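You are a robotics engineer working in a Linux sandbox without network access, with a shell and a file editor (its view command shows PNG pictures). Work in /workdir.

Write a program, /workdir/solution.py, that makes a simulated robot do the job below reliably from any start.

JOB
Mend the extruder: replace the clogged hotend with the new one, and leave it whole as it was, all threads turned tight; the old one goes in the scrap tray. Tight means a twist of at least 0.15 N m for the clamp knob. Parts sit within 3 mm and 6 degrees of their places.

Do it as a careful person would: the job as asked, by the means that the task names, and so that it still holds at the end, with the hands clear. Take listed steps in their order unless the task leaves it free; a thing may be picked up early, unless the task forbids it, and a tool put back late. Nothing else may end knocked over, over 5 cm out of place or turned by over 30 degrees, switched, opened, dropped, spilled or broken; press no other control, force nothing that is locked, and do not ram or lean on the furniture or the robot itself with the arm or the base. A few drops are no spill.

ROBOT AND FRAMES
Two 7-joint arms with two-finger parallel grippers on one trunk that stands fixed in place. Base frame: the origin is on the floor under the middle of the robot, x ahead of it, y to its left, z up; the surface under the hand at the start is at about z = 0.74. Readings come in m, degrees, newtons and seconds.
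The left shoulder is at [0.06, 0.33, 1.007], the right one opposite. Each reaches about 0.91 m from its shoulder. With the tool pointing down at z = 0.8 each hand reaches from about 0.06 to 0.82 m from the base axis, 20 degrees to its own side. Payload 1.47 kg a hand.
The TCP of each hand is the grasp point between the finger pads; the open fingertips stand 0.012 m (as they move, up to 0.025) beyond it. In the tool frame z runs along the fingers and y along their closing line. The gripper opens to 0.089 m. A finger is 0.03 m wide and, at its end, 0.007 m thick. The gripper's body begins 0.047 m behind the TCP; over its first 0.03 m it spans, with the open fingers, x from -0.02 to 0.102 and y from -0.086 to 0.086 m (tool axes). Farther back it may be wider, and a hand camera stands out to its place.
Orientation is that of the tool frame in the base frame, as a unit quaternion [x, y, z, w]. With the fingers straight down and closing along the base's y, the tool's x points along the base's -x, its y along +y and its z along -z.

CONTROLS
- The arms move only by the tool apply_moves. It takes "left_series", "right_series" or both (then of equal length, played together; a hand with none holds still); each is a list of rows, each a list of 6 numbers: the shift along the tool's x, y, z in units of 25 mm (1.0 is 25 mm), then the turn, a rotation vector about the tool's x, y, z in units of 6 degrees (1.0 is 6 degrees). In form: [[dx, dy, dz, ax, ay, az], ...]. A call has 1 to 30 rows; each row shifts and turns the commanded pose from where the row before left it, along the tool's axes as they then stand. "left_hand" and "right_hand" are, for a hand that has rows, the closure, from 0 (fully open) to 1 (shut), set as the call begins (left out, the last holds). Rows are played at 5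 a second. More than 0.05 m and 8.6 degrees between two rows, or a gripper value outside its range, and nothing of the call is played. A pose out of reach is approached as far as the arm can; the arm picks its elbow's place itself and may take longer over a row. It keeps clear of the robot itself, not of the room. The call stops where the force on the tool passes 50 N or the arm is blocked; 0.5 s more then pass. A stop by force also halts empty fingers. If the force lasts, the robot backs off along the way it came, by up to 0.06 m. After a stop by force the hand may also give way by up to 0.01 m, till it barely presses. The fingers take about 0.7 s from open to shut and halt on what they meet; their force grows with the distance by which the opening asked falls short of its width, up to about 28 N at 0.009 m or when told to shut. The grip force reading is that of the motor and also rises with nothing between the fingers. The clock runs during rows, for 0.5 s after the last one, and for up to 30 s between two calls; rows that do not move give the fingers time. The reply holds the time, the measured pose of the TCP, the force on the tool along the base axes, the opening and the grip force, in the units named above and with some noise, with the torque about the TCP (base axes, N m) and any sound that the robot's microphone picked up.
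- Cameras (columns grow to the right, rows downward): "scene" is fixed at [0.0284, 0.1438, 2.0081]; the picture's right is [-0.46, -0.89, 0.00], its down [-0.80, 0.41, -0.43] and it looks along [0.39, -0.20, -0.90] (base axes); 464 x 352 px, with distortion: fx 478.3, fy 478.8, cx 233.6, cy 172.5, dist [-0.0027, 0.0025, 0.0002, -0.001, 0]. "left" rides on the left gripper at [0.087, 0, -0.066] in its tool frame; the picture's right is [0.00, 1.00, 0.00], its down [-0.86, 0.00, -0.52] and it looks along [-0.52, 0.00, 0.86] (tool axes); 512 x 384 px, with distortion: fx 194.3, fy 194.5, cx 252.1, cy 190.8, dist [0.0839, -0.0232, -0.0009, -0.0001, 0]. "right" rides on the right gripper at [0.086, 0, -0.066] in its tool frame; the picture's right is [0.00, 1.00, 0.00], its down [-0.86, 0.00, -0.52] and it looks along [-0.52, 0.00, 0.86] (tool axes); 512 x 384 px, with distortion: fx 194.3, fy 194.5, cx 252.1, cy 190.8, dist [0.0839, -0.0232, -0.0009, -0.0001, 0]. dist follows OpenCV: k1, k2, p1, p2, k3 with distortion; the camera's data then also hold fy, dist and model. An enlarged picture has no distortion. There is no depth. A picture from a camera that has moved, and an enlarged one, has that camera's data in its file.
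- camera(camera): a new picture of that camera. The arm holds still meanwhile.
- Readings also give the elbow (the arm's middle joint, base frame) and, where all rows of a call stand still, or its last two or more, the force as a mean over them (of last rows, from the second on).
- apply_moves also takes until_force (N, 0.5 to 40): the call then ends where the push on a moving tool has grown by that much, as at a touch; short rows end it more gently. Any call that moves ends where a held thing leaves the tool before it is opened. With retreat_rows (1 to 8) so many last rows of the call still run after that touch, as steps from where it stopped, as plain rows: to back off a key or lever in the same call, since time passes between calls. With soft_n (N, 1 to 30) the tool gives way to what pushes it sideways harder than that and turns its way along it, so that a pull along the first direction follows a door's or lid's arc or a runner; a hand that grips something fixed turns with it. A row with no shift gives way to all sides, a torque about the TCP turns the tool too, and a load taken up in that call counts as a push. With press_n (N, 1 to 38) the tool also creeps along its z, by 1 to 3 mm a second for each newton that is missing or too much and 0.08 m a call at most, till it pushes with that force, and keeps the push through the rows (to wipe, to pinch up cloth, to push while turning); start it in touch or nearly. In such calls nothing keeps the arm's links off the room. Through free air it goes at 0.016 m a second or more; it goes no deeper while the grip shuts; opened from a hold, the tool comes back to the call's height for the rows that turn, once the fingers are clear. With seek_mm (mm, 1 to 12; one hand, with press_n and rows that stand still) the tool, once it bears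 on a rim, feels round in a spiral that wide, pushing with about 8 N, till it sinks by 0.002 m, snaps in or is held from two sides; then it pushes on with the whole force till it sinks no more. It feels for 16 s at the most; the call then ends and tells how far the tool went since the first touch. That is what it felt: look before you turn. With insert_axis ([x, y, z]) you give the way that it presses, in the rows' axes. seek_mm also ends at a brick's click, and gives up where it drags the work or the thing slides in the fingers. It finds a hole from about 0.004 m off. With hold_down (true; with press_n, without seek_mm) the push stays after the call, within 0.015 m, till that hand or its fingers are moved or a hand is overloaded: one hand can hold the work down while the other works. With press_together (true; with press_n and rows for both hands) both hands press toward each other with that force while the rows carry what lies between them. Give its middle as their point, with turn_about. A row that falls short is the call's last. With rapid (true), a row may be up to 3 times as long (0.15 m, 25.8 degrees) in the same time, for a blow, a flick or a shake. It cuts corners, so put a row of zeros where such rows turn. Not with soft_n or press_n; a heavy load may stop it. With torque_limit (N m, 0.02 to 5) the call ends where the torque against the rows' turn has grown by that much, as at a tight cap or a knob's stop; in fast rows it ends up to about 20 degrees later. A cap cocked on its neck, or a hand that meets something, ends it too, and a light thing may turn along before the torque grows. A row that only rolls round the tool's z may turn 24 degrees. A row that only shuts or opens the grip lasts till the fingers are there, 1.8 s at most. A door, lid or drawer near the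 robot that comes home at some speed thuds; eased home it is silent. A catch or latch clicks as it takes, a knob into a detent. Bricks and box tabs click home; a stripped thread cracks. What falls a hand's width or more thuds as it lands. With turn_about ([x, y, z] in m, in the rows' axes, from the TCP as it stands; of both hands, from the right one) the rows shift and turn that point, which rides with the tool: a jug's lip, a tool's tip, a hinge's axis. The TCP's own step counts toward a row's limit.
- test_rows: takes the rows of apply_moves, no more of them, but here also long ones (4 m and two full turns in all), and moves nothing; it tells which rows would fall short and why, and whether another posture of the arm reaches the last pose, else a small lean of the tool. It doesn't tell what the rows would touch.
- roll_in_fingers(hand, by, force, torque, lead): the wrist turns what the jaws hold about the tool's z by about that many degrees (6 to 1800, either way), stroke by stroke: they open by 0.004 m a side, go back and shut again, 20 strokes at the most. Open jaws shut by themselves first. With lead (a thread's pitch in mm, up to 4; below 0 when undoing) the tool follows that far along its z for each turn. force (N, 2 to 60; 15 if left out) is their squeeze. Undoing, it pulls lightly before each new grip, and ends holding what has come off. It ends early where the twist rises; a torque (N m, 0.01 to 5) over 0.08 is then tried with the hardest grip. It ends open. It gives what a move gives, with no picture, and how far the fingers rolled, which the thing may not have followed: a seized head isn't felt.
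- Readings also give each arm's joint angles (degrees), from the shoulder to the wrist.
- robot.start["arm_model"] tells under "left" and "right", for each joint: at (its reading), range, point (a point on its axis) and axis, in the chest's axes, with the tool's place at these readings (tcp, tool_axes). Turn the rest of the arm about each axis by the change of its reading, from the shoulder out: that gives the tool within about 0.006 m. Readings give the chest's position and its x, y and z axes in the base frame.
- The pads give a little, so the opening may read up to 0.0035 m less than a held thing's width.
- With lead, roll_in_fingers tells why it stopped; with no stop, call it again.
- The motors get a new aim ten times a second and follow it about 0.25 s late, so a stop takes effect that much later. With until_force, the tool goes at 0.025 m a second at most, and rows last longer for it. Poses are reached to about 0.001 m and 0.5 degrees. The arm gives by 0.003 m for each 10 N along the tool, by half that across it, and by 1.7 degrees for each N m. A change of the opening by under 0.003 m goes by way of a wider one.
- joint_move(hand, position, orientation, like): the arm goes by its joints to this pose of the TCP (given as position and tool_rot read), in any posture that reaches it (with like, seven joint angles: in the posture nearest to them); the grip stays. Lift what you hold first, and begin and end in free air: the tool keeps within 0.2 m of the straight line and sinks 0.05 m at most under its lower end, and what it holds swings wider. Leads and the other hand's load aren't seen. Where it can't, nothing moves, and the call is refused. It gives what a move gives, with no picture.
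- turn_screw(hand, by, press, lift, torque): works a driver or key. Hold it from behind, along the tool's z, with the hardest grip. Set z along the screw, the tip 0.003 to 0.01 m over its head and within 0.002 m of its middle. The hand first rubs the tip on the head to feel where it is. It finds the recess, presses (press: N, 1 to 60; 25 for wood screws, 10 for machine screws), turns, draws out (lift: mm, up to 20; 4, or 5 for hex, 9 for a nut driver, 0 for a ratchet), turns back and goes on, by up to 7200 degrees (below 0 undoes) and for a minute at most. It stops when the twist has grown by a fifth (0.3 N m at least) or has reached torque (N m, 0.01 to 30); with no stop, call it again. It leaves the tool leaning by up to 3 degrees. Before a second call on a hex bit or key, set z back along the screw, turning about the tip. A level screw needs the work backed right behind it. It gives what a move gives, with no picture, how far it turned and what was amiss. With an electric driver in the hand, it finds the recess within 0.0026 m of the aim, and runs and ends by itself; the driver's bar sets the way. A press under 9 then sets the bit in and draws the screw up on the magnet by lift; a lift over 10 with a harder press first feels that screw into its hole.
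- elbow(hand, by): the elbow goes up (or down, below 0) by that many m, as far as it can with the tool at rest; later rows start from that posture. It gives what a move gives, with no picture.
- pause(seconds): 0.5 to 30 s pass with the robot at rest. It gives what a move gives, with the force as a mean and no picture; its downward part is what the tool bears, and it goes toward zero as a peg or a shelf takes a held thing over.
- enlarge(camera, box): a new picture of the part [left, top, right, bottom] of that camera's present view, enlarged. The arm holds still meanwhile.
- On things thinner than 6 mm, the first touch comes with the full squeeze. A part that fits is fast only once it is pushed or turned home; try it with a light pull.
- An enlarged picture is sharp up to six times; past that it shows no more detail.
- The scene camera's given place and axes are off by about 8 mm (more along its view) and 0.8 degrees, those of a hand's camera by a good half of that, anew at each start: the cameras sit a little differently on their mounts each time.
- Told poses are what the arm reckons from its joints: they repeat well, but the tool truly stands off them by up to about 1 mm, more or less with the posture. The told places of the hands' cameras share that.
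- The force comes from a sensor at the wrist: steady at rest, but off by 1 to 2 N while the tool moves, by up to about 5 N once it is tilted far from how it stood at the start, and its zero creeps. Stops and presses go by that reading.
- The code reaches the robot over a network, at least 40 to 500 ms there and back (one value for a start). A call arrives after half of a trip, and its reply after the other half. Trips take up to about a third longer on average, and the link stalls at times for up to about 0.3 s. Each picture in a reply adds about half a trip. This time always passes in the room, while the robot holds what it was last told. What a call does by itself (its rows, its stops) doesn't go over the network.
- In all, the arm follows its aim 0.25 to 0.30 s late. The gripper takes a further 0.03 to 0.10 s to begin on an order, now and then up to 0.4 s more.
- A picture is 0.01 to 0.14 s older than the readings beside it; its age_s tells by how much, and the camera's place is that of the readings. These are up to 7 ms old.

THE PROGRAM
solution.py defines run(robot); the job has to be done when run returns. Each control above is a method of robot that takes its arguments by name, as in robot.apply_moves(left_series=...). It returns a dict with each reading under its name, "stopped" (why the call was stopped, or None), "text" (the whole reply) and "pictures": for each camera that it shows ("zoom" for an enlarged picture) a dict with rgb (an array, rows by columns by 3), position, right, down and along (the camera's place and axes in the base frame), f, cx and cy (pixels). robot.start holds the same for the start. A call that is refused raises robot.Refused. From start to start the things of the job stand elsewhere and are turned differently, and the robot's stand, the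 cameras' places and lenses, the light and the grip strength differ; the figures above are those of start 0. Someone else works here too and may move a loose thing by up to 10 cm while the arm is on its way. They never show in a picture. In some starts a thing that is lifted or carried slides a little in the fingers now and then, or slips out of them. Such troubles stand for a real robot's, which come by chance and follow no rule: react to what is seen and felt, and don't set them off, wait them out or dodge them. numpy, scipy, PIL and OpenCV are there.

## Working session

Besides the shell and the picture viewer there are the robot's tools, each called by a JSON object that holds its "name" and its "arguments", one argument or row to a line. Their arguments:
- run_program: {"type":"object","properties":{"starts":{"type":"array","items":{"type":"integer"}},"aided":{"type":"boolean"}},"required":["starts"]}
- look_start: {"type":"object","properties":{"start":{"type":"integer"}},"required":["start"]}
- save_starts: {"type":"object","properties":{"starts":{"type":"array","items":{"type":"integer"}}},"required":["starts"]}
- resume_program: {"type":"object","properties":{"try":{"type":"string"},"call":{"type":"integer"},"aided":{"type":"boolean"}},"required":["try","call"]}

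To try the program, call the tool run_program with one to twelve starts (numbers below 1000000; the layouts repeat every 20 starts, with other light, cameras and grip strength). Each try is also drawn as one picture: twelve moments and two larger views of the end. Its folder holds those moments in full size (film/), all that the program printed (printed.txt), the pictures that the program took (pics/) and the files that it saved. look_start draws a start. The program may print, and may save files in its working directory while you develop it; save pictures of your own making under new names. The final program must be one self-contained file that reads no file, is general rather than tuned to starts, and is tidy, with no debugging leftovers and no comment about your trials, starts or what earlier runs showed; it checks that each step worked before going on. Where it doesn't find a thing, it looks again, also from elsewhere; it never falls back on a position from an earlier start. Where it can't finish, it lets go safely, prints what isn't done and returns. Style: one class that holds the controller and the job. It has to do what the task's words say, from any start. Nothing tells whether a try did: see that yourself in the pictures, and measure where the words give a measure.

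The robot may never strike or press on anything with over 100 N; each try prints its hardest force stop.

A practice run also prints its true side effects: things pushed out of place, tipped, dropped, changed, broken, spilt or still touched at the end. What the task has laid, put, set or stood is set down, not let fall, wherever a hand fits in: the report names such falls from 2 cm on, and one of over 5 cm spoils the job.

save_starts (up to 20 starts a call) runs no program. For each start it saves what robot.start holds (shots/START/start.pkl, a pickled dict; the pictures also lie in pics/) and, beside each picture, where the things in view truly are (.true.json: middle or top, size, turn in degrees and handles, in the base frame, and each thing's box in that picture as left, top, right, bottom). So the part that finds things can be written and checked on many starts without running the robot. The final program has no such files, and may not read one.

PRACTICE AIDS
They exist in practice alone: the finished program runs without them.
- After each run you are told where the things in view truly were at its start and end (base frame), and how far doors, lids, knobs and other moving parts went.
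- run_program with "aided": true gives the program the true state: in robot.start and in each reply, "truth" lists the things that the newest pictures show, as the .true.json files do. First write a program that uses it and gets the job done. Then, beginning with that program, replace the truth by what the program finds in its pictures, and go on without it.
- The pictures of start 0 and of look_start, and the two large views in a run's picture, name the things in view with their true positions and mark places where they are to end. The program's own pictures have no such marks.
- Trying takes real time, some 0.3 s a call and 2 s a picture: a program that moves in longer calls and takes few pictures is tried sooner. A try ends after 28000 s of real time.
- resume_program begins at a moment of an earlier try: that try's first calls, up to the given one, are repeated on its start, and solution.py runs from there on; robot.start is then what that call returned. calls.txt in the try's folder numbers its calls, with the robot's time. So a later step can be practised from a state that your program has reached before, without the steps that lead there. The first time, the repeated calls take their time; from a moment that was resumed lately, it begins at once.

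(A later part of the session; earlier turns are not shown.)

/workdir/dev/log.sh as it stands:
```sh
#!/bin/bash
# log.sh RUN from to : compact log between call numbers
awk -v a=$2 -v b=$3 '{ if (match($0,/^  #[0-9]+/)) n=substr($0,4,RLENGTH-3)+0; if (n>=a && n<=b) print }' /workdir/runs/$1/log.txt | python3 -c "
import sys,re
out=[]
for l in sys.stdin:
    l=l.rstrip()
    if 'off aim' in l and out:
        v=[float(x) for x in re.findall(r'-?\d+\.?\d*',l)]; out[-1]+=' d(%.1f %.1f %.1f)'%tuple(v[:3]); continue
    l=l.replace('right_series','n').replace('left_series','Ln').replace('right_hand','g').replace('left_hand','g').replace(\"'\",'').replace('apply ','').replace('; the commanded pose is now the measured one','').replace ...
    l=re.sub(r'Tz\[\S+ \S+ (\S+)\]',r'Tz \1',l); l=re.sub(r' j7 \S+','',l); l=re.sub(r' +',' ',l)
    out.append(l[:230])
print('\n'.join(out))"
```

{"name": "run_program", "arguments": {
  "starts": [27,24,23,29,30,31,32,33,34,35,36,38],
  "aided": true
}}

```text
start 27: the program ran to its end; ended at 341 s after 191 calls; force stops 0; side effects: none; picture: runs/012_start27/film.png
truly, at the start (base frame, m): extruder body middle [0.623, -0.154, 0.761], turned -27.0 degrees; new hotend middle [0.666, 0.0, 0.751], turned 166.0 degrees; hotend clamp middle [0.618, -0.165, 0.765], turned -27.0 degrees; fan shroud middle [0.608, -0.185, 0.766], turned -27.0 degrees; clamp knob middle [0.592, -0.152, 0.787], turned -27.0 degrees; clamp knob middle [0.644, -0.178, 0.787], turned -27.0 degrees; clogged hotend middle [0.605, -0.19, 0.759], turned -27.0 degrees; scrap top [0.575, 0.18, 0.744], turned -90.0 degrees; scrap tray middle [0.575, 0.18, 0.754], turned -90.0 degrees; plug-in relay middle [0.566, 0.325, 0.764], turned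 -90.0 degrees; terminal plug middle [0.614, 0.344, 0.759], turned -90.0 degrees; blade fuse middle [0.566, 0.37, 0.759], turned -90.0 degrees; parts stand middle [0.59, 0.37, 0.748], turned -90.0 degrees; leaflet middle [0.811, -0.038, 0.873], turned -90.0 degrees; blade fuse middle [0.566, 0.415, 0.759], turned -90.0 degrees; terminal plug middle [0.614, 0.396, 0.759], turned -90.0 degrees
truly, at the end (base frame, m): extruder body middle [0.621, -0.152, 0.761], turned -19.0 degrees; hotend clamp middle [0.534, -0.04, 0.746], turned -3.0 degrees; fan shroud middle [0.525, -0.269, 0.758], turned -19.0 degrees; clamp knob middle [0.511, -0.131, 0.751], turned 117.0 degrees; clamp knob middle [0.625, -0.285, 0.751], turned 107.0 degrees; clogged hotend middle [0.414, -0.133, 0.751], turned -50.0 degrees; scrap top [0.575, 0.18, 0.744], turned -90.0 degrees; leaflet middle [0.811, -0.038, 0.873], turned -90.0 degrees; scrap tray middle [0.575, 0.18, 0.754], turned -90.0 degrees
FIND left old hotend (after call 114)
Stopped: the old hotend was not to be seen.
Not done: the old hotend has not been put in the scrap tray.
Not done: the new hotend has not been fitted.
Not done: the clamp has not been fitted.
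Not done: the shroud has not been fitted.
Not done: the left knob has not been fitted.
Not done: the right knob has not been fitted.

start 24: the program ran to its end; ended at 584 s after 262 calls; force stops 0; side effects: none; picture: runs/012_start24/film.png
truly, at the start (base frame, m): extruder body middle [0.628, -0.088, 0.761], turned -19.0 degrees; new hotend middle [0.415, -0.01, 0.751], turned 65.0 degrees; hotend clamp middle [0.624, -0.1, 0.765], turned -19.0 degrees; fan shroud middle [0.617, -0.12, 0.766], turned -19.0 degrees; clamp knob middle [0.596, -0.09, 0.787], turned -19.0 degrees; clamp knob middle [0.651, -0.109, 0.787], turned -19.0 degrees; clogged hotend middle [0.615, -0.126, 0.759], turned -19.0 degrees; scrap top [0.525, 0.18, 0.744], turned -90.0 degrees; scrap tray middle [0.525, 0.18, 0.754], turned -90.0 degrees; plug-in relay middle [0.516, 0.325, 0.764], turned -90.0 degrees; terminal plug middle [0.564, 0.344, 0.759], turned -90.0 degrees; blade fuse middle [0.516, 0.37, 0.759], turned -90.0 degrees; parts stand middle [0.54, 0.37, 0.748], turned -90.0 degrees; terminal plug middle [0.564, 0.396, 0.759], turned -90.0 degrees; blade fuse middle [0.516, 0.415, 0.759], turned -90.0 degrees; thumb nut middle [0.661, 0.34, 0.751], turned 90.0 degrees
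truly, at the end (base frame, m): extruder body middle [0.627, -0.087, 0.761], turned -19.0 degrees; new hotend middle [0.614, -0.125, 0.759], turned -20.0 degrees; hotend clamp middle [0.624, -0.099, 0.765], turned -19.0 degrees; fan shroud middle [0.616, -0.119, 0.766], turned -19.0 degrees; clamp knob middle [0.596, -0.09, 0.787], turned 151.0 degrees; clamp knob middle [0.65, -0.109, 0.787], turned -76.0 degrees; clogged hotend middle [0.526, 0.169, 0.755], turned -14.0 degrees; scrap top [0.525, 0.18, 0.744], turned -90.0 degrees; leaflet middle [0.86, -0.064, 0.873], turned -90.0 degrees; blade fuse middle [0.516, 0.415, 0.759], turned -90.0 degrees; blade fuse middle [0.516, 0.37, 0.759], turned -90.0 degrees; plug-in relay middle [0.516, 0.325, 0.764], turned -90.0 degrees; scrap tray middle [0.525, 0.18, 0.754], turned -90.0 degrees; terminal plug middle [0.564, 0.396, 0.759], turned -90.0 degrees; parts stand middle [0.54, 0.37, 0.748], turned -90.0 degrees; terminal plug middle [0.564, 0.344, 0.759], turned -90.0 degrees
The left knob bears a twist of 0.21 N m.
The right knob bears a twist of 0.20 N m.
The extruder is mended, and the old hotend lies in the scrap tray.

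start 23: the program ran to its end; ended at 633 s after 305 calls; force stops 0; side effects: none; picture: runs/012_start23/film.png
truly, at the start (base frame, m): extruder body middle [0.559, -0.193, 0.761], turned -153.0 degrees; new hotend middle [0.467, -0.035, 0.751], turned -97.0 degrees; hotend clamp middle [0.553, -0.182, 0.765], turned -153.0 degrees; fan shroud middle [0.543, -0.163, 0.766], turned -153.0 degrees; clamp knob middle [0.579, -0.169, 0.787], turned -153.0 degrees; clamp knob middle [0.528, -0.195, 0.787], turned -153.0 degrees; clogged hotend middle [0.541, -0.158, 0.759], turned -153.0 degrees; scrap top [0.44, 0.083, 0.744], turned -57.0 degrees; scrap tray middle [0.44, 0.083, 0.754], turned -57.0 degrees; plug-in relay middle [0.516, 0.325, 0.764], turned -90.0 degrees; leaflet middle [0.82, -0.099, 0.873], turned -97.0 degrees
truly, at the end (base frame, m): extruder body middle [0.559, -0.193, 0.761], turned -153.0 degrees; new hotend middle [0.541, -0.158, 0.759], turned -153.0 degrees; hotend clamp middle [0.553, -0.182, 0.765], turned -153.0 degrees; fan shroud middle [0.543, -0.163, 0.766], turned -152.0 degrees; clamp knob middle [0.579, -0.168, 0.787], turned 137.0 degrees; clamp knob middle [0.527, -0.195, 0.787], turned 141.0 degrees; clogged hotend middle [0.434, 0.083, 0.755], turned -118.0 degrees; scrap top [0.44, 0.083, 0.744], turned -57.0 degrees; leaflet middle [0.82, -0.099, 0.873], turned -97.0 degrees; scrap tray middle [0.44, 0.083, 0.754], turned -57.0 degrees; blade fuse middle [0.516, 0.415, 0.759], turned -90.0 degrees; blade fuse middle [0.516, 0.37, 0.759], turned -90.0 degrees; plug-in relay middle [0.516, 0.325, 0.764], turned -90.0 degrees; terminal plug middle [0.564, 0.396, 0.759], turned -90.0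 degrees; parts stand middle [0.54, 0.37, 0.748], turned -90.0 degrees; terminal plug middle [0.564, 0.344, 0.759], turned -90.0 degrees
The left knob bears a twist of 0.20 N m.
The right knob bears a twist of 0.21 N m.
The extruder is mended, and the old hotend lies in the scrap tray.

start 29: the program ran to its end; ended at 616 s after 274 calls; force stops 0; side effects: none; picture: runs/012_start29/film.png
truly, at the start (base frame, m): extruder body middle [0.719, -0.132, 0.761], turned -89.0 degrees; new hotend middle [0.661, 0.019, 0.751], turned 148.0 degrees; hotend clamp middle [0.707, -0.133, 0.765], turned -89.0 degrees; fan shroud middle [0.685, -0.133, 0.766], turned -89.0 degrees; clamp knob middle [0.706, -0.104, 0.787], turned -89.0 degrees; clamp knob middle [0.707, -0.162, 0.787], turned -89.0 degrees; clogged hotend middle [0.679, -0.133, 0.759], turned -89.0 degrees; scrap top [0.675, 0.18, 0.744], turned -90.0 degrees; scrap tray middle [0.675, 0.18, 0.754], turned -90.0 degrees; plug-in relay middle [0.666, 0.325, 0.764], turned -90.0 degrees; blade fuse middle [0.666, 0.37, 0.759], turned -90.0 degrees; terminal plug middle [0.714, 0.344, 0.759], turned -90.0 degrees
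truly, at the end (base frame, m): extruder body middle [0.721, -0.134, 0.761], turned -90.0 degrees; new hotend middle [0.681, -0.134, 0.759], turned -90.0 degrees; hotend clamp middle [0.708, -0.135, 0.765], turned -90.0 degrees; fan shroud middle [0.687, -0.135, 0.766], turned -91.0 degrees; clamp knob middle [0.708, -0.105, 0.787], turned 146.0 degrees; clamp knob middle [0.708, -0.163, 0.787], turned -149.0 degrees; clogged hotend middle [0.677, 0.181, 0.755], turned -40.0 degrees; scrap top [0.675, 0.18, 0.744], turned -90.0 degrees; leaflet middle [0.958, 0.035, 0.873], turned -73.0 degrees; scrap tray middle [0.675, 0.18, 0.754], turned -90.0 degrees; blade fuse middle [0.666, 0.415, 0.759], turned -90.0 degrees; blade fuse middle [0.666, 0.37, 0.759], turned -90.0 degrees; plug-in relay middle [0.666, 0.325, 0.764], turned -90.0 degrees
The left knob bears a twist of 0.21 N m.
The right knob bears a twist of 0.21 N m.
The extruder is mended, and the old hotend lies in the scrap tray.

start 30: the program ran to its end; ended at 628 s after 274 calls; force stops 0; side effects: none; picture: runs/012_start30/film.png
truly, at the start (base frame, m): extruder body middle [0.55, -0.281, 0.761], turned -99.0 degrees; new hotend middle [0.406, -0.17, 0.751], turned 48.0 degrees; hotend clamp middle [0.538, -0.279, 0.765], turned -99.0 degrees; fan shroud middle [0.516, -0.276, 0.766], turned -99.0 degrees; clamp knob middle [0.542, -0.25, 0.787], turned -99.0 degrees; clamp knob middle [0.533, -0.308, 0.787], turned -99.0 degrees; clogged hotend middle [0.511, -0.275, 0.759], turned -99.0 degrees; scrap top [0.572, -0.065, 0.744], turned 54.0 degrees; scrap tray middle [0.572, -0.065, 0.754], turned 54.0 degrees; plug-in relay middle [0.516, 0.175, 0.764],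 turned -90.0 degrees; terminal plug middle [0.564, 0.194, 0.759], turned -90.0 degrees; blade fuse middle [0.516, 0.22, 0.759], turned -90.0 degrees; parts stand middle [0.54, 0.22, 0.748], turned -90.0 degrees; terminal plug middle [0.564, 0.246, 0.759], turned -90.0 degrees; thumb nut middle [0.661, 0.19, 0.751], turned 90.0 degrees; leaflet middle [0.812, -0.108, 0.873], turned -102.0 degrees
truly, at the end (base frame, m): extruder body middle [0.55, -0.281, 0.761], turned -99.0 degrees; new hotend middle [0.511, -0.275, 0.759], turned -99.0 degrees; hotend clamp middle [0.538, -0.279, 0.765], turned -100.0 degrees; fan shroud middle [0.516, -0.276, 0.766], turned -99.0 degrees; clamp knob middle [0.542, -0.25, 0.787], turned 135.0 degrees; clamp knob middle [0.533, -0.308, 0.787], turned 176.0 degrees; clogged hotend middle [0.574, -0.061, 0.755], turned 157.0 degrees; scrap top [0.572, -0.065, 0.744], turned 54.0 degrees; scrap tray middle [0.572, -0.065, 0.754], turned 54.0 degrees; leaflet middle [0.812, -0.108, 0.873], turned -102.0 degrees; blade fuse middle [0.516, 0.265, 0.759], turned -90.0 degrees; blade fuse middle [0.516, 0.22, 0.759], turned -90.0 degrees; terminal plug middle [0.564, 0.246, 0.759], turned -90.0 degrees; plug-in relay middle [0.516, 0.175, 0.764], turned -90.0 degrees; parts stand middle [0.54, 0.22, 0.748], turned -90.0 degrees; terminal plug middle [0.564, 0.194, 0.759], turned -90.0 degrees
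FIND right tray (after call 120)
The left knob bears a twist of 0.21 N m.
The right knob bears a twist of 0.22 N m.
The extruder is mended, and the old hotend lies in the scrap tray.

start 31: the program ran to its end; ended at 710 s after 276 calls; force stops 0; side effects: none; picture: runs/012_start31/film.png
truly, at the start (base frame, m): extruder body middle [0.593, -0.252, 0.761], turned -7.0 degrees; new hotend middle [0.689, -0.229, 0.751], turned 89.0 degrees; hotend clamp middle [0.591, -0.264, 0.765], turned -7.0 degrees; fan shroud middle [0.589, -0.286, 0.766], turned -7.0 degrees; clamp knob middle [0.563, -0.261, 0.787], turned -7.0 degrees; clamp knob middle [0.62, -0.268, 0.787], turned -7.0 degrees; clogged hotend middle [0.588, -0.291, 0.759], turned -7.0 degrees; scrap top [0.606, -0.014, 0.744], turned 125.0 degrees; scrap tray middle [0.606, -0.014, 0.754], turned 125.0 degrees; plug-in relay middle [0.566, 0.175, 0.764], turned -90.0 degrees; blade fuse middle [0.566, 0.22, 0.759], turned -90.0 degrees; terminal plug middle [0.614, 0.194, 0.759], turned -90.0 degrees; parts stand middle [0.59, 0.22, 0.748], turned -90.0 degrees; blade fuse middle [0.566, 0.265, 0.759], turned -90.0 degrees; terminal plug middle [0.614, 0.246, 0.759], turned -90.0 degrees; thumb nut middle [0.711, 0.19, 0.751], turned 90.0 degrees
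truly, at the end (base frame, m): extruder body middle [0.594, -0.253, 0.761], turned -6.0 degrees; new hotend middle [0.59, -0.292, 0.759], turned -7.0 degrees; hotend clamp middle [0.593, -0.265, 0.765], turned -6.0 degrees; fan shroud middle [0.59, -0.286, 0.766], turned -6.0 degrees; clamp knob middle [0.564, -0.262, 0.787], turned 113.0 degrees; clamp knob middle [0.622, -0.268, 0.787], turned -83.0 degrees; clogged hotend middle [0.606, -0.011, 0.755], turned 160.0 degrees; scrap top [0.606, -0.014, 0.744], turned 125.0 degrees; leaflet middle [0.881, -0.286, 0.873], turned -80.0 degrees; scrap tray middle [0.606, -0.014, 0.754], turned 125.0 degrees; blade fuse middle [0.566, 0.265, 0.759], turned -90.0 degrees; blade fuse middle [0.566, 0.22, 0.759], turned -90.0 degrees; terminal plug middle [0.614, 0.246, 0.759], turned -90.0 degrees; plug-in relay middle [0.566, 0.175, 0.764], turned -90.0 degrees; parts stand middle [0.59, 0.22, 0.748], turned -90.0 degrees
FIND right tray (after call 114)
The left knob bears a twist of 0.20 N m.
The right knob bears a twist of 0.20 N m.
FIND right body (after call 260)
The extruder is mended, and the old hotend lies in the scrap tray.

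start 32: the program ran to its end; ended at 368 s after 195 calls; force stops 0; side effects: none; picture: runs/012_start32/film.png
truly, at the start (base frame, m): extruder body middle [0.651, -0.197, 0.761], turned -72.0 degrees; new hotend middle [0.522, -0.132, 0.751], turned 174.0 degrees; hotend clamp middle [0.64, -0.201, 0.765], turned -72.0 degrees; fan shroud middle [0.619, -0.207, 0.766], turned -72.0 degrees; clamp knob middle [0.631, -0.173, 0.787], turned -72.0 degrees; clamp knob middle [0.648, -0.229, 0.787], turned -72.0 degrees; clogged hotend middle [0.614, -0.209, 0.759], turned -72.0 degrees; scrap top [0.625, 0.08, 0.744], turned -90.0 degrees; scrap tray middle [0.625, 0.08, 0.754], turned -90.0 degrees; plug-in relay middle [0.616, 0.225, 0.764], turned -90.0 degrees; blade fuse middle [0.616, 0.27, 0.759], turned -90.0 degrees; terminal plug middle [0.664, 0.244, 0.759], turned -90.0 degrees; parts stand middle [0.64, 0.27, 0.748], turned -90.0 degrees; blade fuse middle [0.616, 0.315, 0.759], turned -90.0 degrees; terminal plug middle [0.664, 0.296, 0.759], turned -90.0 degrees
truly, at the end (base frame, m): extruder body middle [0.652, -0.196, 0.761], turned -67.0 degrees; new hotend middle [0.522, -0.132, 0.751], turned 174.0 degrees; hotend clamp middle [0.704, -0.37, 0.746], turned -83.0 degrees; fan shroud middle [0.515, -0.261, 0.758], turned -68.0 degrees; clamp knob middle [0.594, -0.095, 0.751], turned 71.0 degrees; clamp knob middle [0.635, -0.312, 0.751], turned 58.0 degrees; clogged hotend middle [0.625, 0.067, 0.755], turned -37.0 degrees; scrap top [0.625, 0.08, 0.744], turned -90.0 degrees; scrap tray middle [0.625, 0.08, 0.754], turned -90.0 degrees
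FIND left old hotend (after call 126)
Stopped: the old hotend was not to be seen.
Not done: the old hotend has not been put in the scrap tray.
Not done: the new hotend has not been fitted.
Not done: the clamp has not been fitted.
Not done: the shroud has not been fitted.
Not done: the left knob has not been fitted.
Not done: the right knob has not been fitted.

start 33: the program ran to its end; ended at 349 s after 181 calls; force stops 0; side effects: none; picture: runs/012_start33/film.png
truly, at the start (base frame, m): extruder body middle [0.701, -0.084, 0.761], turned -74.0 degrees; new hotend middle [0.513, -0.061, 0.751], turned 150.0 degrees; hotend clamp middle [0.689, -0.087, 0.765], turned -74.0 degrees; fan shroud middle [0.669, -0.093, 0.766], turned -74.0 degrees; clamp knob middle [0.681, -0.059, 0.787], turned -74.0 degrees; clamp knob middle [0.697, -0.115, 0.787], turned -74.0 degrees; clogged hotend middle [0.663, -0.095, 0.759], turned -74.0 degrees; scrap top [0.625, 0.18, 0.744], turned -90.0 degrees; scrap tray middle [0.625, 0.18, 0.754], turned -90.0 degrees; plug-in relay middle [0.616, 0.325, 0.764], turned -90.0 degrees; blade fuse middle [0.616, 0.37, 0.759], turned -90.0 degrees; terminal plug middle [0.664, 0.344, 0.759], turned -90.0 degrees; blade fuse middle [0.616, 0.415, 0.759], turned -90.0 degrees; parts stand middle [0.64, 0.37, 0.748], turned -90.0 degrees; terminal plug middle [0.664, 0.396, 0.759], turned -90.0 degrees
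truly, at the end (base frame, m): extruder body middle [0.701, -0.086, 0.761], turned -66.0 degrees; new hotend middle [0.513, -0.061, 0.751], turned 150.0 degrees; hotend clamp middle [0.646, -0.275, 0.746], turned -82.0 degrees; fan shroud middle [0.576, -0.17, 0.758], turned -67.0 degrees; clamp knob middle [0.62, 0.0, 0.751], turned 71.0 degrees; clamp knob middle [0.695, -0.199, 0.751], turned 57.0 degrees; clogged hotend middle [0.654, 0.139, 0.755], turned -81.0 degrees; scrap top [0.668, 0.179, 0.744], turned -82.0 degrees; scrap tray middle [0.668, 0.179, 0.754], turned -82.0 degrees; thumb nut middle [0.761, 0.34, 0.751], turned 90.0 degrees; plug-in relay middle [0.621, 0.371, 0.764], turned -88.0 degrees; terminal plug middle [0.667, 0.391, 0.759], turned -88.0 degrees; blade fuse middle [0.619, 0.416, 0.759], turned -88.0 degrees; parts stand middle [0.643, 0.416, 0.748], turned -89.0 degrees; thumb nut middle [0.755, 0.41, 0.751], turned 90.0 degrees; terminal plug middle [0.666, 0.443, 0.759], turned -89.0 degrees
FIND left tray (after call 121)
FIND left tray (after call 126)
FIND left tray (after call 131)
Stopped: the old hotend did not get there in many tries.
Not done: the old hotend has not been put in the scrap tray.
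Not done: the new hotend has not been fitted.
Not done: the clamp has not been fitted.
Not done: the shroud has not been fitted.
Not done: the left knob has not been fitted.
Not done: the right knob has not been fitted.

start 34: the program ran to its end; ended at 581 s after 260 calls; force stops 0; side effects: none; picture: runs/012_start34/film.png
truly, at the start (base frame, m): extruder body middle [0.575, -0.043, 0.761], turned -85.0 degrees; new hotend middle [0.554, 0.046, 0.751], turned -99.0 degrees; hotend clamp middle [0.562, -0.044, 0.765], turned -85.0 degrees; fan shroud middle [0.541, -0.046, 0.766], turned -85.0 degrees; clamp knob middle [0.56, -0.015, 0.787], turned -85.0 degrees; clamp knob middle [0.565, -0.073, 0.787], turned -85.0 degrees; clogged hotend middle [0.535, -0.047, 0.759], turned -85.0 degrees; scrap top [0.471, 0.152, 0.744], turned -99.0 degrees; scrap tray middle [0.471, 0.152, 0.754], turned -99.0 degrees; plug-in relay middle [0.516, 0.325, 0.764], turned -90.0 degrees; terminal plug middle [0.564, 0.344, 0.759], turned -90.0 degrees; blade fuse middle [0.516, 0.37, 0.759], turned -90.0 degrees; parts stand middle [0.54, 0.37, 0.748], turned -90.0 degrees; blade fuse middle [0.516, 0.415, 0.759], turned -90.0 degrees; terminal plug middle [0.564, 0.396, 0.759], turned -90.0 degrees; thumb nut middle [0.661, 0.34, 0.751], turned 90.0 degrees
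truly, at the end (base frame, m): extruder body middle [0.575, -0.043, 0.761], turned -86.0 degrees; new hotend middle [0.535, -0.046, 0.759], turned -86.0 degrees; hotend clamp middle [0.563, -0.043, 0.765], turned -85.0 degrees; fan shroud middle [0.542, -0.045, 0.766], turned -86.0 degrees; clamp knob middle [0.56, -0.015, 0.787], turned 156.0 degrees; clamp knob middle [0.565, -0.073, 0.787], turned -125.0 degrees; clogged hotend middle [0.471, 0.151, 0.755], turned -64.0 degrees; scrap top [0.471, 0.152, 0.744], turned -99.0 degrees; scrap tray middle [0.471, 0.152, 0.754], turned -99.0 degrees; leaflet middle [0.808, 0.018, 0.873], turned -98.0 degrees; blade fuse middle [0.516, 0.415, 0.759], turned -90.0 degrees; blade fuse middle [0.516, 0.37, 0.759], turned -90.0 degrees; plug-in relay middle [0.516, 0.325, 0.764], turned -90.0 degrees; terminal plug middle [0.564, 0.396, 0.759], turned -90.0 degrees; parts stand middle [0.54, 0.37, 0.748], turned -90.0 degrees; terminal plug middle [0.564, 0.344, 0.759], turned -90.0 degrees
The left knob bears a twist of 0.20 N m.
The right knob bears a twist of 0.21 N m.
The extruder is mended, and the old hotend lies in the scrap tray.

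start 35: the program ran to its end; ended at 613 s after 267 calls; force stops 0; side effects: none; picture: runs/012_start35/film.png
truly, at the start (base frame, m): extruder body middle [0.623, -0.129, 0.761], turned -60.0 degrees; new hotend middle [0.481, -0.12, 0.751], turned -175.0 degrees; hotend clamp middle [0.612, -0.136, 0.765], turned -60.0 degrees; fan shroud middle [0.593, -0.147, 0.766], turned -60.0 degrees; clamp knob middle [0.597, -0.111, 0.787], turned -60.0 degrees; clamp knob middle [0.626, -0.161, 0.787], turned -60.0 degrees; clogged hotend middle [0.588, -0.149, 0.759], turned -60.0 degrees; scrap top [0.511, 0.08, 0.744], turned -158.0 degrees; scrap tray middle [0.511, 0.08, 0.754], turned -158.0 degrees; plug-in relay middle [0.516, 0.275, 0.764], turned -90.0 degrees; terminal plug middle [0.564, 0.294, 0.759], turned -90.0 degrees; blade fuse middle [0.516, 0.32, 0.759], turned -90.0 degrees; parts stand middle [0.54, 0.32, 0.748], turned -90.0 degrees; terminal plug middle [0.564, 0.346, 0.759], turned -90.0 degrees; blade fuse middle [0.516, 0.365, 0.759], turned -90.0 degrees; thumb nut middle [0.661, 0.29, 0.751], turned 90.0 degrees
truly, at the end (base frame, m): extruder body middle [0.622, -0.129, 0.761], turned -60.0 degrees; new hotend middle [0.587, -0.149, 0.759], turned -61.0 degrees; hotend clamp middle [0.611, -0.135, 0.765], turned -59.0 degrees; fan shroud middle [0.593, -0.146, 0.766], turned -60.0 degrees; clamp knob middle [0.597, -0.11, 0.787], turned 144.0 degrees; clamp knob middle [0.626, -0.16, 0.787], turned -110.0 degrees; clogged hotend middle [0.511, 0.084, 0.755], turned -23.0 degrees; scrap top [0.511, 0.08, 0.744], turned -158.0 degrees; leaflet middle [0.831, -0.142, 0.873], turned -81.0 degrees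; scrap tray middle [0.511, 0.08, 0.754], turned -158.0 degrees; blade fuse middle [0.516, 0.365, 0.759], turned -90.0 degrees; blade fuse middle [0.516, 0.32, 0.759], turned -90.0 degrees; plug-in relay middle [0.516, 0.275, 0.764], turned -90.0 degrees; terminal plug middle [0.564, 0.346, 0.759], turned -90.0 degrees; parts stand middle [0.54, 0.32, 0.748], turned -90.0 degrees; terminal plug middle [0.564, 0.294, 0.759], turned -90.0 degrees
The left knob bears a twist of 0.21 N m.
The right knob bears a twist of 0.21 N m.
The extruder is mended, and the old hotend lies in the scrap tray.

start 36: the program ran to its end; ended at 684 s after 253 calls; force stops 0; side effects: none; picture: runs/012_start36/film.png
truly, at the start (base frame, m): extruder body middle [0.547, -0.111, 0.761], turned -126.0 degrees; new hotend middle [0.644, 0.045, 0.751], turned 68.0 degrees; hotend clamp middle [0.537, -0.104, 0.765], turned -126.0 degrees; fan shroud middle [0.52, -0.091, 0.766], turned -126.0 degrees; clamp knob middle [0.554, -0.08, 0.787], turned -126.0 degrees; clamp knob middle [0.52, -0.128, 0.787], turned -126.0 degrees; clogged hotend middle [0.515, -0.088, 0.759], turned -126.0 degrees; scrap top [0.519, 0.15, 0.744], turned 171.0 degrees; scrap tray middle [0.519, 0.15, 0.754], turned 171.0 degrees; plug-in relay middle [0.566, 0.325, 0.764], turned -90.0 degrees; blade fuse middle [0.566, 0.37, 0.759], turned -90.0 degrees; terminal plug middle [0.614, 0.344, 0.759], turned -90.0 degrees; parts stand middle [0.59, 0.37, 0.748], turned -90.0 degrees; blade fuse middle [0.566, 0.415, 0.759], turned -90.0 degrees; terminal plug middle [0.614, 0.396, 0.759], turned -90.0 degrees; thumb nut middle [0.711, 0.34, 0.751], turned 90.0 degrees
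truly, at the end (base frame, m): extruder body middle [0.548, -0.109, 0.761], turned -126.0 degrees; new hotend middle [0.516, -0.087, 0.759], turned -126.0 degrees; hotend clamp middle [0.539, -0.103, 0.765], turned -126.0 degrees; fan shroud middle [0.521, -0.09, 0.766], turned -126.0 degrees; clamp knob middle [0.555, -0.079, 0.787], turned 145.0 degrees; clamp knob middle [0.521, -0.126, 0.787], turned 176.0 degrees; clogged hotend middle [0.516, 0.151, 0.755], turned -101.0 degrees; scrap top [0.519, 0.15, 0.744], turned 171.0 degrees; scrap tray middle [0.519, 0.15, 0.754], turned 171.0 degrees; blade fuse middle [0.566, 0.415, 0.759], turned -90.0 degrees; blade fuse middle [0.566, 0.37, 0.759], turned -90.0 degrees; plug-in relay middle [0.566, 0.325, 0.764], turned -90.0 degrees; terminal plug middle [0.614, 0.396, 0.759], turned -90.0 degrees; parts stand middle [0.59, 0.37, 0.748], turned -90.0 degrees; terminal plug middle [0.614, 0.344, 0.759], turned -90.0 degrees; leaflet middle [0.913, -0.021, 0.873], turned -90.0 degrees
The left knob bears a twist of 0.21 N m.
The right knob bears a twist of 0.21 N m.
The extruder is mended, and the old hotend lies in the scrap tray.

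start 38: the program ran to its end; ended at 130 s after 75 calls; force stops 0; side effects: none; picture: runs/012_start38/film.png
truly, at the start (base frame, m): extruder body middle [0.693, -0.18, 0.761], turned -49.0 degrees; new hotend middle [0.709, -0.044, 0.751], turned 3.0 degrees; hotend clamp middle [0.683, -0.188, 0.765], turned -49.0 degrees; fan shroud middle [0.667, -0.203, 0.766], turned -49.0 degrees; clamp knob middle [0.664, -0.167, 0.787], turned -49.0 degrees; clamp knob middle [0.702, -0.21, 0.787], turned -49.0 degrees; clogged hotend middle [0.663, -0.206, 0.759], turned -49.0 degrees; scrap top [0.515, -0.19, 0.744], turned -19.0 degrees; plug-in relay middle [0.566, 0.175, 0.764], turned -90.0 degrees; blade fuse middle [0.566, 0.22, 0.759], turned -90.0 degrees; scrap tray middle [0.515, -0.19, 0.754], turned -19.0 degrees; terminal plug middle [0.614, 0.194, 0.759], turned -90.0 degrees; blade fuse middle [0.566, 0.265, 0.759], turned -90.0 degrees; parts stand middle [0.59, 0.22, 0.748], turned -90.0 degrees; terminal plug middle [0.614, 0.246, 0.759], turned -90.0 degrees
truly, at the end (base frame, m): extruder body middle [0.693, -0.18, 0.761], turned -49.0 degrees; new hotend middle [0.709, -0.044, 0.751], turned 3.0 degrees; hotend clamp middle [0.683, -0.188, 0.765], turned -49.0 degrees; fan shroud middle [0.667, -0.203, 0.766], turned -49.0 degrees; clamp knob middle [0.664, -0.167, 0.787], turned -49.0 degrees; clamp knob middle [0.702, -0.21, 0.787], turned -49.0 degrees; clogged hotend middle [0.663, -0.206, 0.759], turned -49.0 degrees; scrap top [0.515, -0.19, 0.744], turned -19.0 degrees; leaflet middle [0.898, -0.265, 0.873], turned -84.0 degrees; scrap tray middle [0.515, -0.19, 0.754], turned -19.0 degrees; blade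 fuse middle [0.566, 0.265, 0.759], turned -90.0 degrees; thumb nut middle [0.711, 0.19, 0.751], turned 90.0 degrees; plug-in relay middle [0.566, 0.175, 0.764], turned -90.0 degrees; blade fuse middle [0.566, 0.22, 0.759], turned -90.0 degrees; terminal plug middle [0.614, 0.194, 0.759], turned -90.0 degrees; stepper driver middle [0.568, 0.622, 0.756], turned -96.0 degrees
FIND right body (after call 14)
FIND right body (after call 23)
FIND right body (after call 37)
FIND right body (after call 44)
FIND right body (after call 58)
FIND right body (after call 65)
Stopped: the views of the extruder did not agree.
Not done: the left knob has not been taken off.
Not done: the right knob has not been taken off.
Not done: the shroud has not been taken off.
Not done: the clamp has not been taken off.
Not done: the old hotend has not been put in the scrap tray.
Not done: the new hotend has not been fitted.
Not done: the clamp has not been fitted.
Not done: the shroud has not been fitted.
Not done: the left knob has not been fitted.
Not done: the right knob has not been fitted.
```

```bash
cd /workdir/dev; f() { ./log.sh $1 $2 $3 | grep -v "^[<>] \(lower\|is_at\|see\|spot\|find\)" | cut -c1-${4:-130}; echo; }; f 012_start27 110 128; f 012_start32 121 134; f 012_start33 118 135
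```

```text
 #110 t272 {uf: 2.5 n: 12} p[444.9 -185.0 772.4] ely -0.18 F[-0.5 -0.4 0.2] Tz 0.0 gap22.0/28.0 STOP row 11 : the force on the too
 #111 t273 {g: 0.595 n: 1} p[444.9 -185.0 772.4] ely -0.18 F[-0.6 -0.6 0.0] Tz -0.01 gap36.0/0.0 mean[-0.48 -0.36 0.05] d(0.0 0.0 
> come_to old hotend tray (after call 111)
 #112 t277 {rapid: True n: 16} p[319.2 -269.2 1049.9] ely -0.07 F[-0.1 -0.2 -0.3] Tz -0.02 gap36.0/0.0 d(-0.8 0.8 -0.1)
 #113 t282 {g: 0.459 Ln: 23} p[443.9 -186.9 840.0] ely 0.17 F[0.4 -0.7 0.1] Tz -0.01 gap48.0/0.0 d(-0.5 -1.5 2.0)
 fit(0.1s) old hotend #114: edge 0.00 cover 0.41 [463.3 -169.1 731.9 | 40.8 -0.0 -0.0]
 search(0.1s) old hotend #114: none
FIND left old hotend (after call 114)
 search(0.1s) old hotend #116: none
 search(0.2s) old hotend #117: none
 search(0.1s) old hotend #118: none
 search(0.1s) old hotend #119: none
 #120 t286 {rapid: True Ln: 5} p[444.8 -184.0 900.2] ely 0.18 F[0.1 -0.5 -0.1] Tz -0.01 gap48.0/0.0 d(-0.5 0.6 0.2)
 search(0.1s) old hotend #122: none
 search(0.1s) old hotend #123: none
 search(0.1s) old hotend #124: none
 search(0.1s) old hotend #125: none
 #126 t290 {rapid: True Ln: 10} p[445.8 -184.4 900.1] ely 0.16 F[0.1 -0.6 -0.1] Tz -0.01 gap48.0/0.0 d(0.5 0.2 0.1)
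 search(0.1s) old hotend #128: none
 search(0.1s) old hotend #129: none
 search(0.1s) old hotend #130: none
 search(0.2s) old hotend #131: none

 #122 t305 {uf: 2.5 Ln: 13} p[625.7 67.5 778.6] ely 0.25 F[0.3 0.1 0.7] Tz -0.02 gap22.1/28.0 STOP row 10 (left hand): the force o
 #123 t306 {uf: 2.5 Ln: 5} p[625.4 67.3 778.5] ely 0.25 F[0.5 0.0 1.2] Tz -0.02 gap22.1/28.0 STOP row 3 (left hand): the force on 
 #124 t308 {g: 0.595 Ln: 1} p[624.4 67.2 778.8] ely 0.25 F[0.7 -0.2 0.5] Tz -0.02 gap35.8/0.0 mean[0.52 -0.08 0.59] d(-1.0 -0.1 1.
> come_to old hotend tray (after call 124)
 #125 t310 {g: 0.459 Ln: 7} p[626.1 69.2 838.6] ely 0.25 F[0.3 0.2 0.3] Tz -0.01 gap48.0/0.0 d(-0.8 -0.1 0.6)
 fit(0.1s) old hotend #126: edge 0.35 cover 0.78 [651.3 95.5 724.7 | 53.0 0.3 -0.3]
 search(0.1s) old hotend #126: none
FIND left old hotend (after call 126)
 search(0.1s) old hotend #128: none
 #129 t312 {rapid: True Ln: 4} p[627.4 70.3 900.1] ely 0.27 F[0.4 0.3 0.1] Tz -0.02 gap48.0/0.0 d(-0.2 0.0 0.1)
 search(0.1s) old hotend #131: none
 search(0.1s) old hotend #132: none
 search(0.2s) old hotend #133: none
 #134 t316 {rapid: True Ln: 10} p[628.3 70.8 899.8] ely 0.23 F[0.0 0.3 0.1] Tz -0.02 gap48.0/0.0 d(0.7 0.5 -0.2)
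 search(0.1s) old hotend #136: none
 search(0.1s) old hotend #137: none

 #118 t283 {uf: 12 Ln: 7} p[542.8 26.0 806.9] ely 0.22 F[0.4 0.5 -0.7] Tz -0.01 gap22.0/28.0 d(0.5 0.6 0.0)
> put left old hotend tray (after call 118)
> scrap left old hotend (after call 118)
 #119 t287 {Ln: 15} p[629.4 176.3 811.7] ely 0.26 F[0.9 -1.0 -0.5] Tz -0.02 gap22.0/28.0 d(0.2 0.6 -0.1)
 fit(0.1s) old hotend #120: edge 0.53 cover 0.70 [643.4 193.9 768.5 | 52.0 0.5 -0.1]
 fit(0.1s) old hotend #120: edge 0.26 cover 0.61 [644.9 195.9 774.2 | 52.1 -3.0 -0.2]
 fit(0.1s) tray #121: edge 0.02 cover 0.13 [629.7 174.8 739.8 | 179.7 0.0 0.0]
 search(0.4s) tray #121: none
FIND left tray (after call 121)
 search(0.4s) tray #123: edge 0.60 cover 0.91 [659.1 311.0 733.0 | 6.2 0.0 0.3]
> put left old hotend tray (after call 123)
> scrap left old hotend (after call 123)
 #124 t292 {Ln: 12} p[658.8 310.8 812.5] ely 0.29 F[0.2 0.5 -0.6] Tz -0.02 gap22.0/28.0 d(-0.2 0.0 0.7)
 fit(0.1s) old hotend #125: edge 0.11 cover 0.62 [662.3 334.9 771.4 | 81.9 -0.2 -0.1]
 fit(0.1s) old hotend #125: edge 0.23 cover 0.61 [662.2 334.6 775.4 | 82.0 -6.6 -0.2]
 fit(0.1s) tray #126: edge 0.26 cover 0.84 [657.0 310.9 737.9 | 3.2 -0.0 0.4]
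 search(0.4s) tray #126: none
FIND left tray (after call 126)
 search(0.4s) tray #128: edge 0.55 cover 0.87 [656.6 300.5 738.7 | 0.4 0.1 0.3]
> put left old hotend tray (after call 128)
> scrap left old hotend (after call 128)
 #129 t294 {Ln: 2} p[656.2 299.7 812.0] ely 0.29 F[0.3 0.7 -0.5] Tz -0.01 gap22.0/28.0 d(-0.3 -0.5 0.2)
 fit(0.1s) old hotend #130: edge 0.09 cover 0.55 [659.7 323.7 771.0 | 82.1 -0.4 -0.2]
 fit(0.1s) old hotend #130: edge 0.23 cover 0.54 [659.7 323.7 769.1 | 82.0 -2.4 -0.3]
 fit(0.1s) tray #131: edge 0.54 cover 0.85 [656.9 302.3 739.0 | 1.2 -1.0 -0.4]
 search(0.4s) tray #131: none
FIND left tray (after call 131)
 search(0.4s) tray #133: edge 0.66 cover 0.86 [656.7 297.0 737.9 | 0.8 -0.7 -0.2]
> put left old hotend tray (after call 133)
> scrap left old hotend (after call 133)
 #134 t297 {Ln: 2} p[656.3 296.9 812.3] ely 0.29 F[0.5 0.7 -0.3] Tz 0.0 gap22.0/28.0 d(-0.1 0.1 0.5)
 fit(0.1s) old hotend #135: edge 0.09 cover 0.53 [659.6 320.6 771.2 | 81.9 0.0 0.1]
 fit(0.1s) old hotend #135: edge 0.21 cover 0.52 [659.5 320.6 768.6 | 82.0 -0.9 0.0]
 fit(0.1s) tray #136: edge 0.84 cover 0.84 [657.3 294.9 739.4 | 0.9 -0.2 -0.6]
```

```bash
cd /workdir/dev; cat mont.py; python3 - <<'E'
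from mont import mont
import cv2
R='/workdir/runs/012_start'
fs=[R+'27/o114.jpg',R+'27/o116.jpg',R+'27/o122.jpg',R+'32/o126.jpg',R+'32/o131.jpg',R+'33/o120.jpg',R+'33/o121.jpg',R+'33/o123.jpg',R+'33/o130.jpg']
import numpy as np
ims=[cv2.resize(cv2.imread(f),(448,336)) for f in fs]
cv2.imwrite('tmp.png',np.vstack([np.hstack(ims[i:i+3]) for i in range(0,9,3)]))
E
```

```text
import sys,cv2,numpy as np
def mont(files,out,cols=3,scale=1):
    ims=[cv2.imread(f) if isinstance(f,str) else f for f in files]
    H=max(i.shape[0] for i in ims);W=max(i.shape[1] for i in ims)
    ims=[cv2.copyMakeBorder(i,0,H-i.shape[0],0,W-i.shape[1],cv2.BORDER_CONSTANT) for i in ims]
    while len(ims)%cols: ims.append(ims[0]*0)
    m=np.vstack([np.hstack(ims[i:i+cols]) for i in range(0,len(ims),cols)])
    if scale!=1: m=cv2.resize(m,None,fx=scale,fy=scale,interpolation=cv2.INTER_CUBIC if scale>1 else cv2.INTER_AREA)
    cv2.imwrite(out,m)
if __name__=='__main__':
    d=sys.argv[1]; mont([f'{d}/{n}.png' for n in sys.argv[4:]],'/workdir/pics/v.png',int(sys.argv[2]),float(sys.argv[3]))
```

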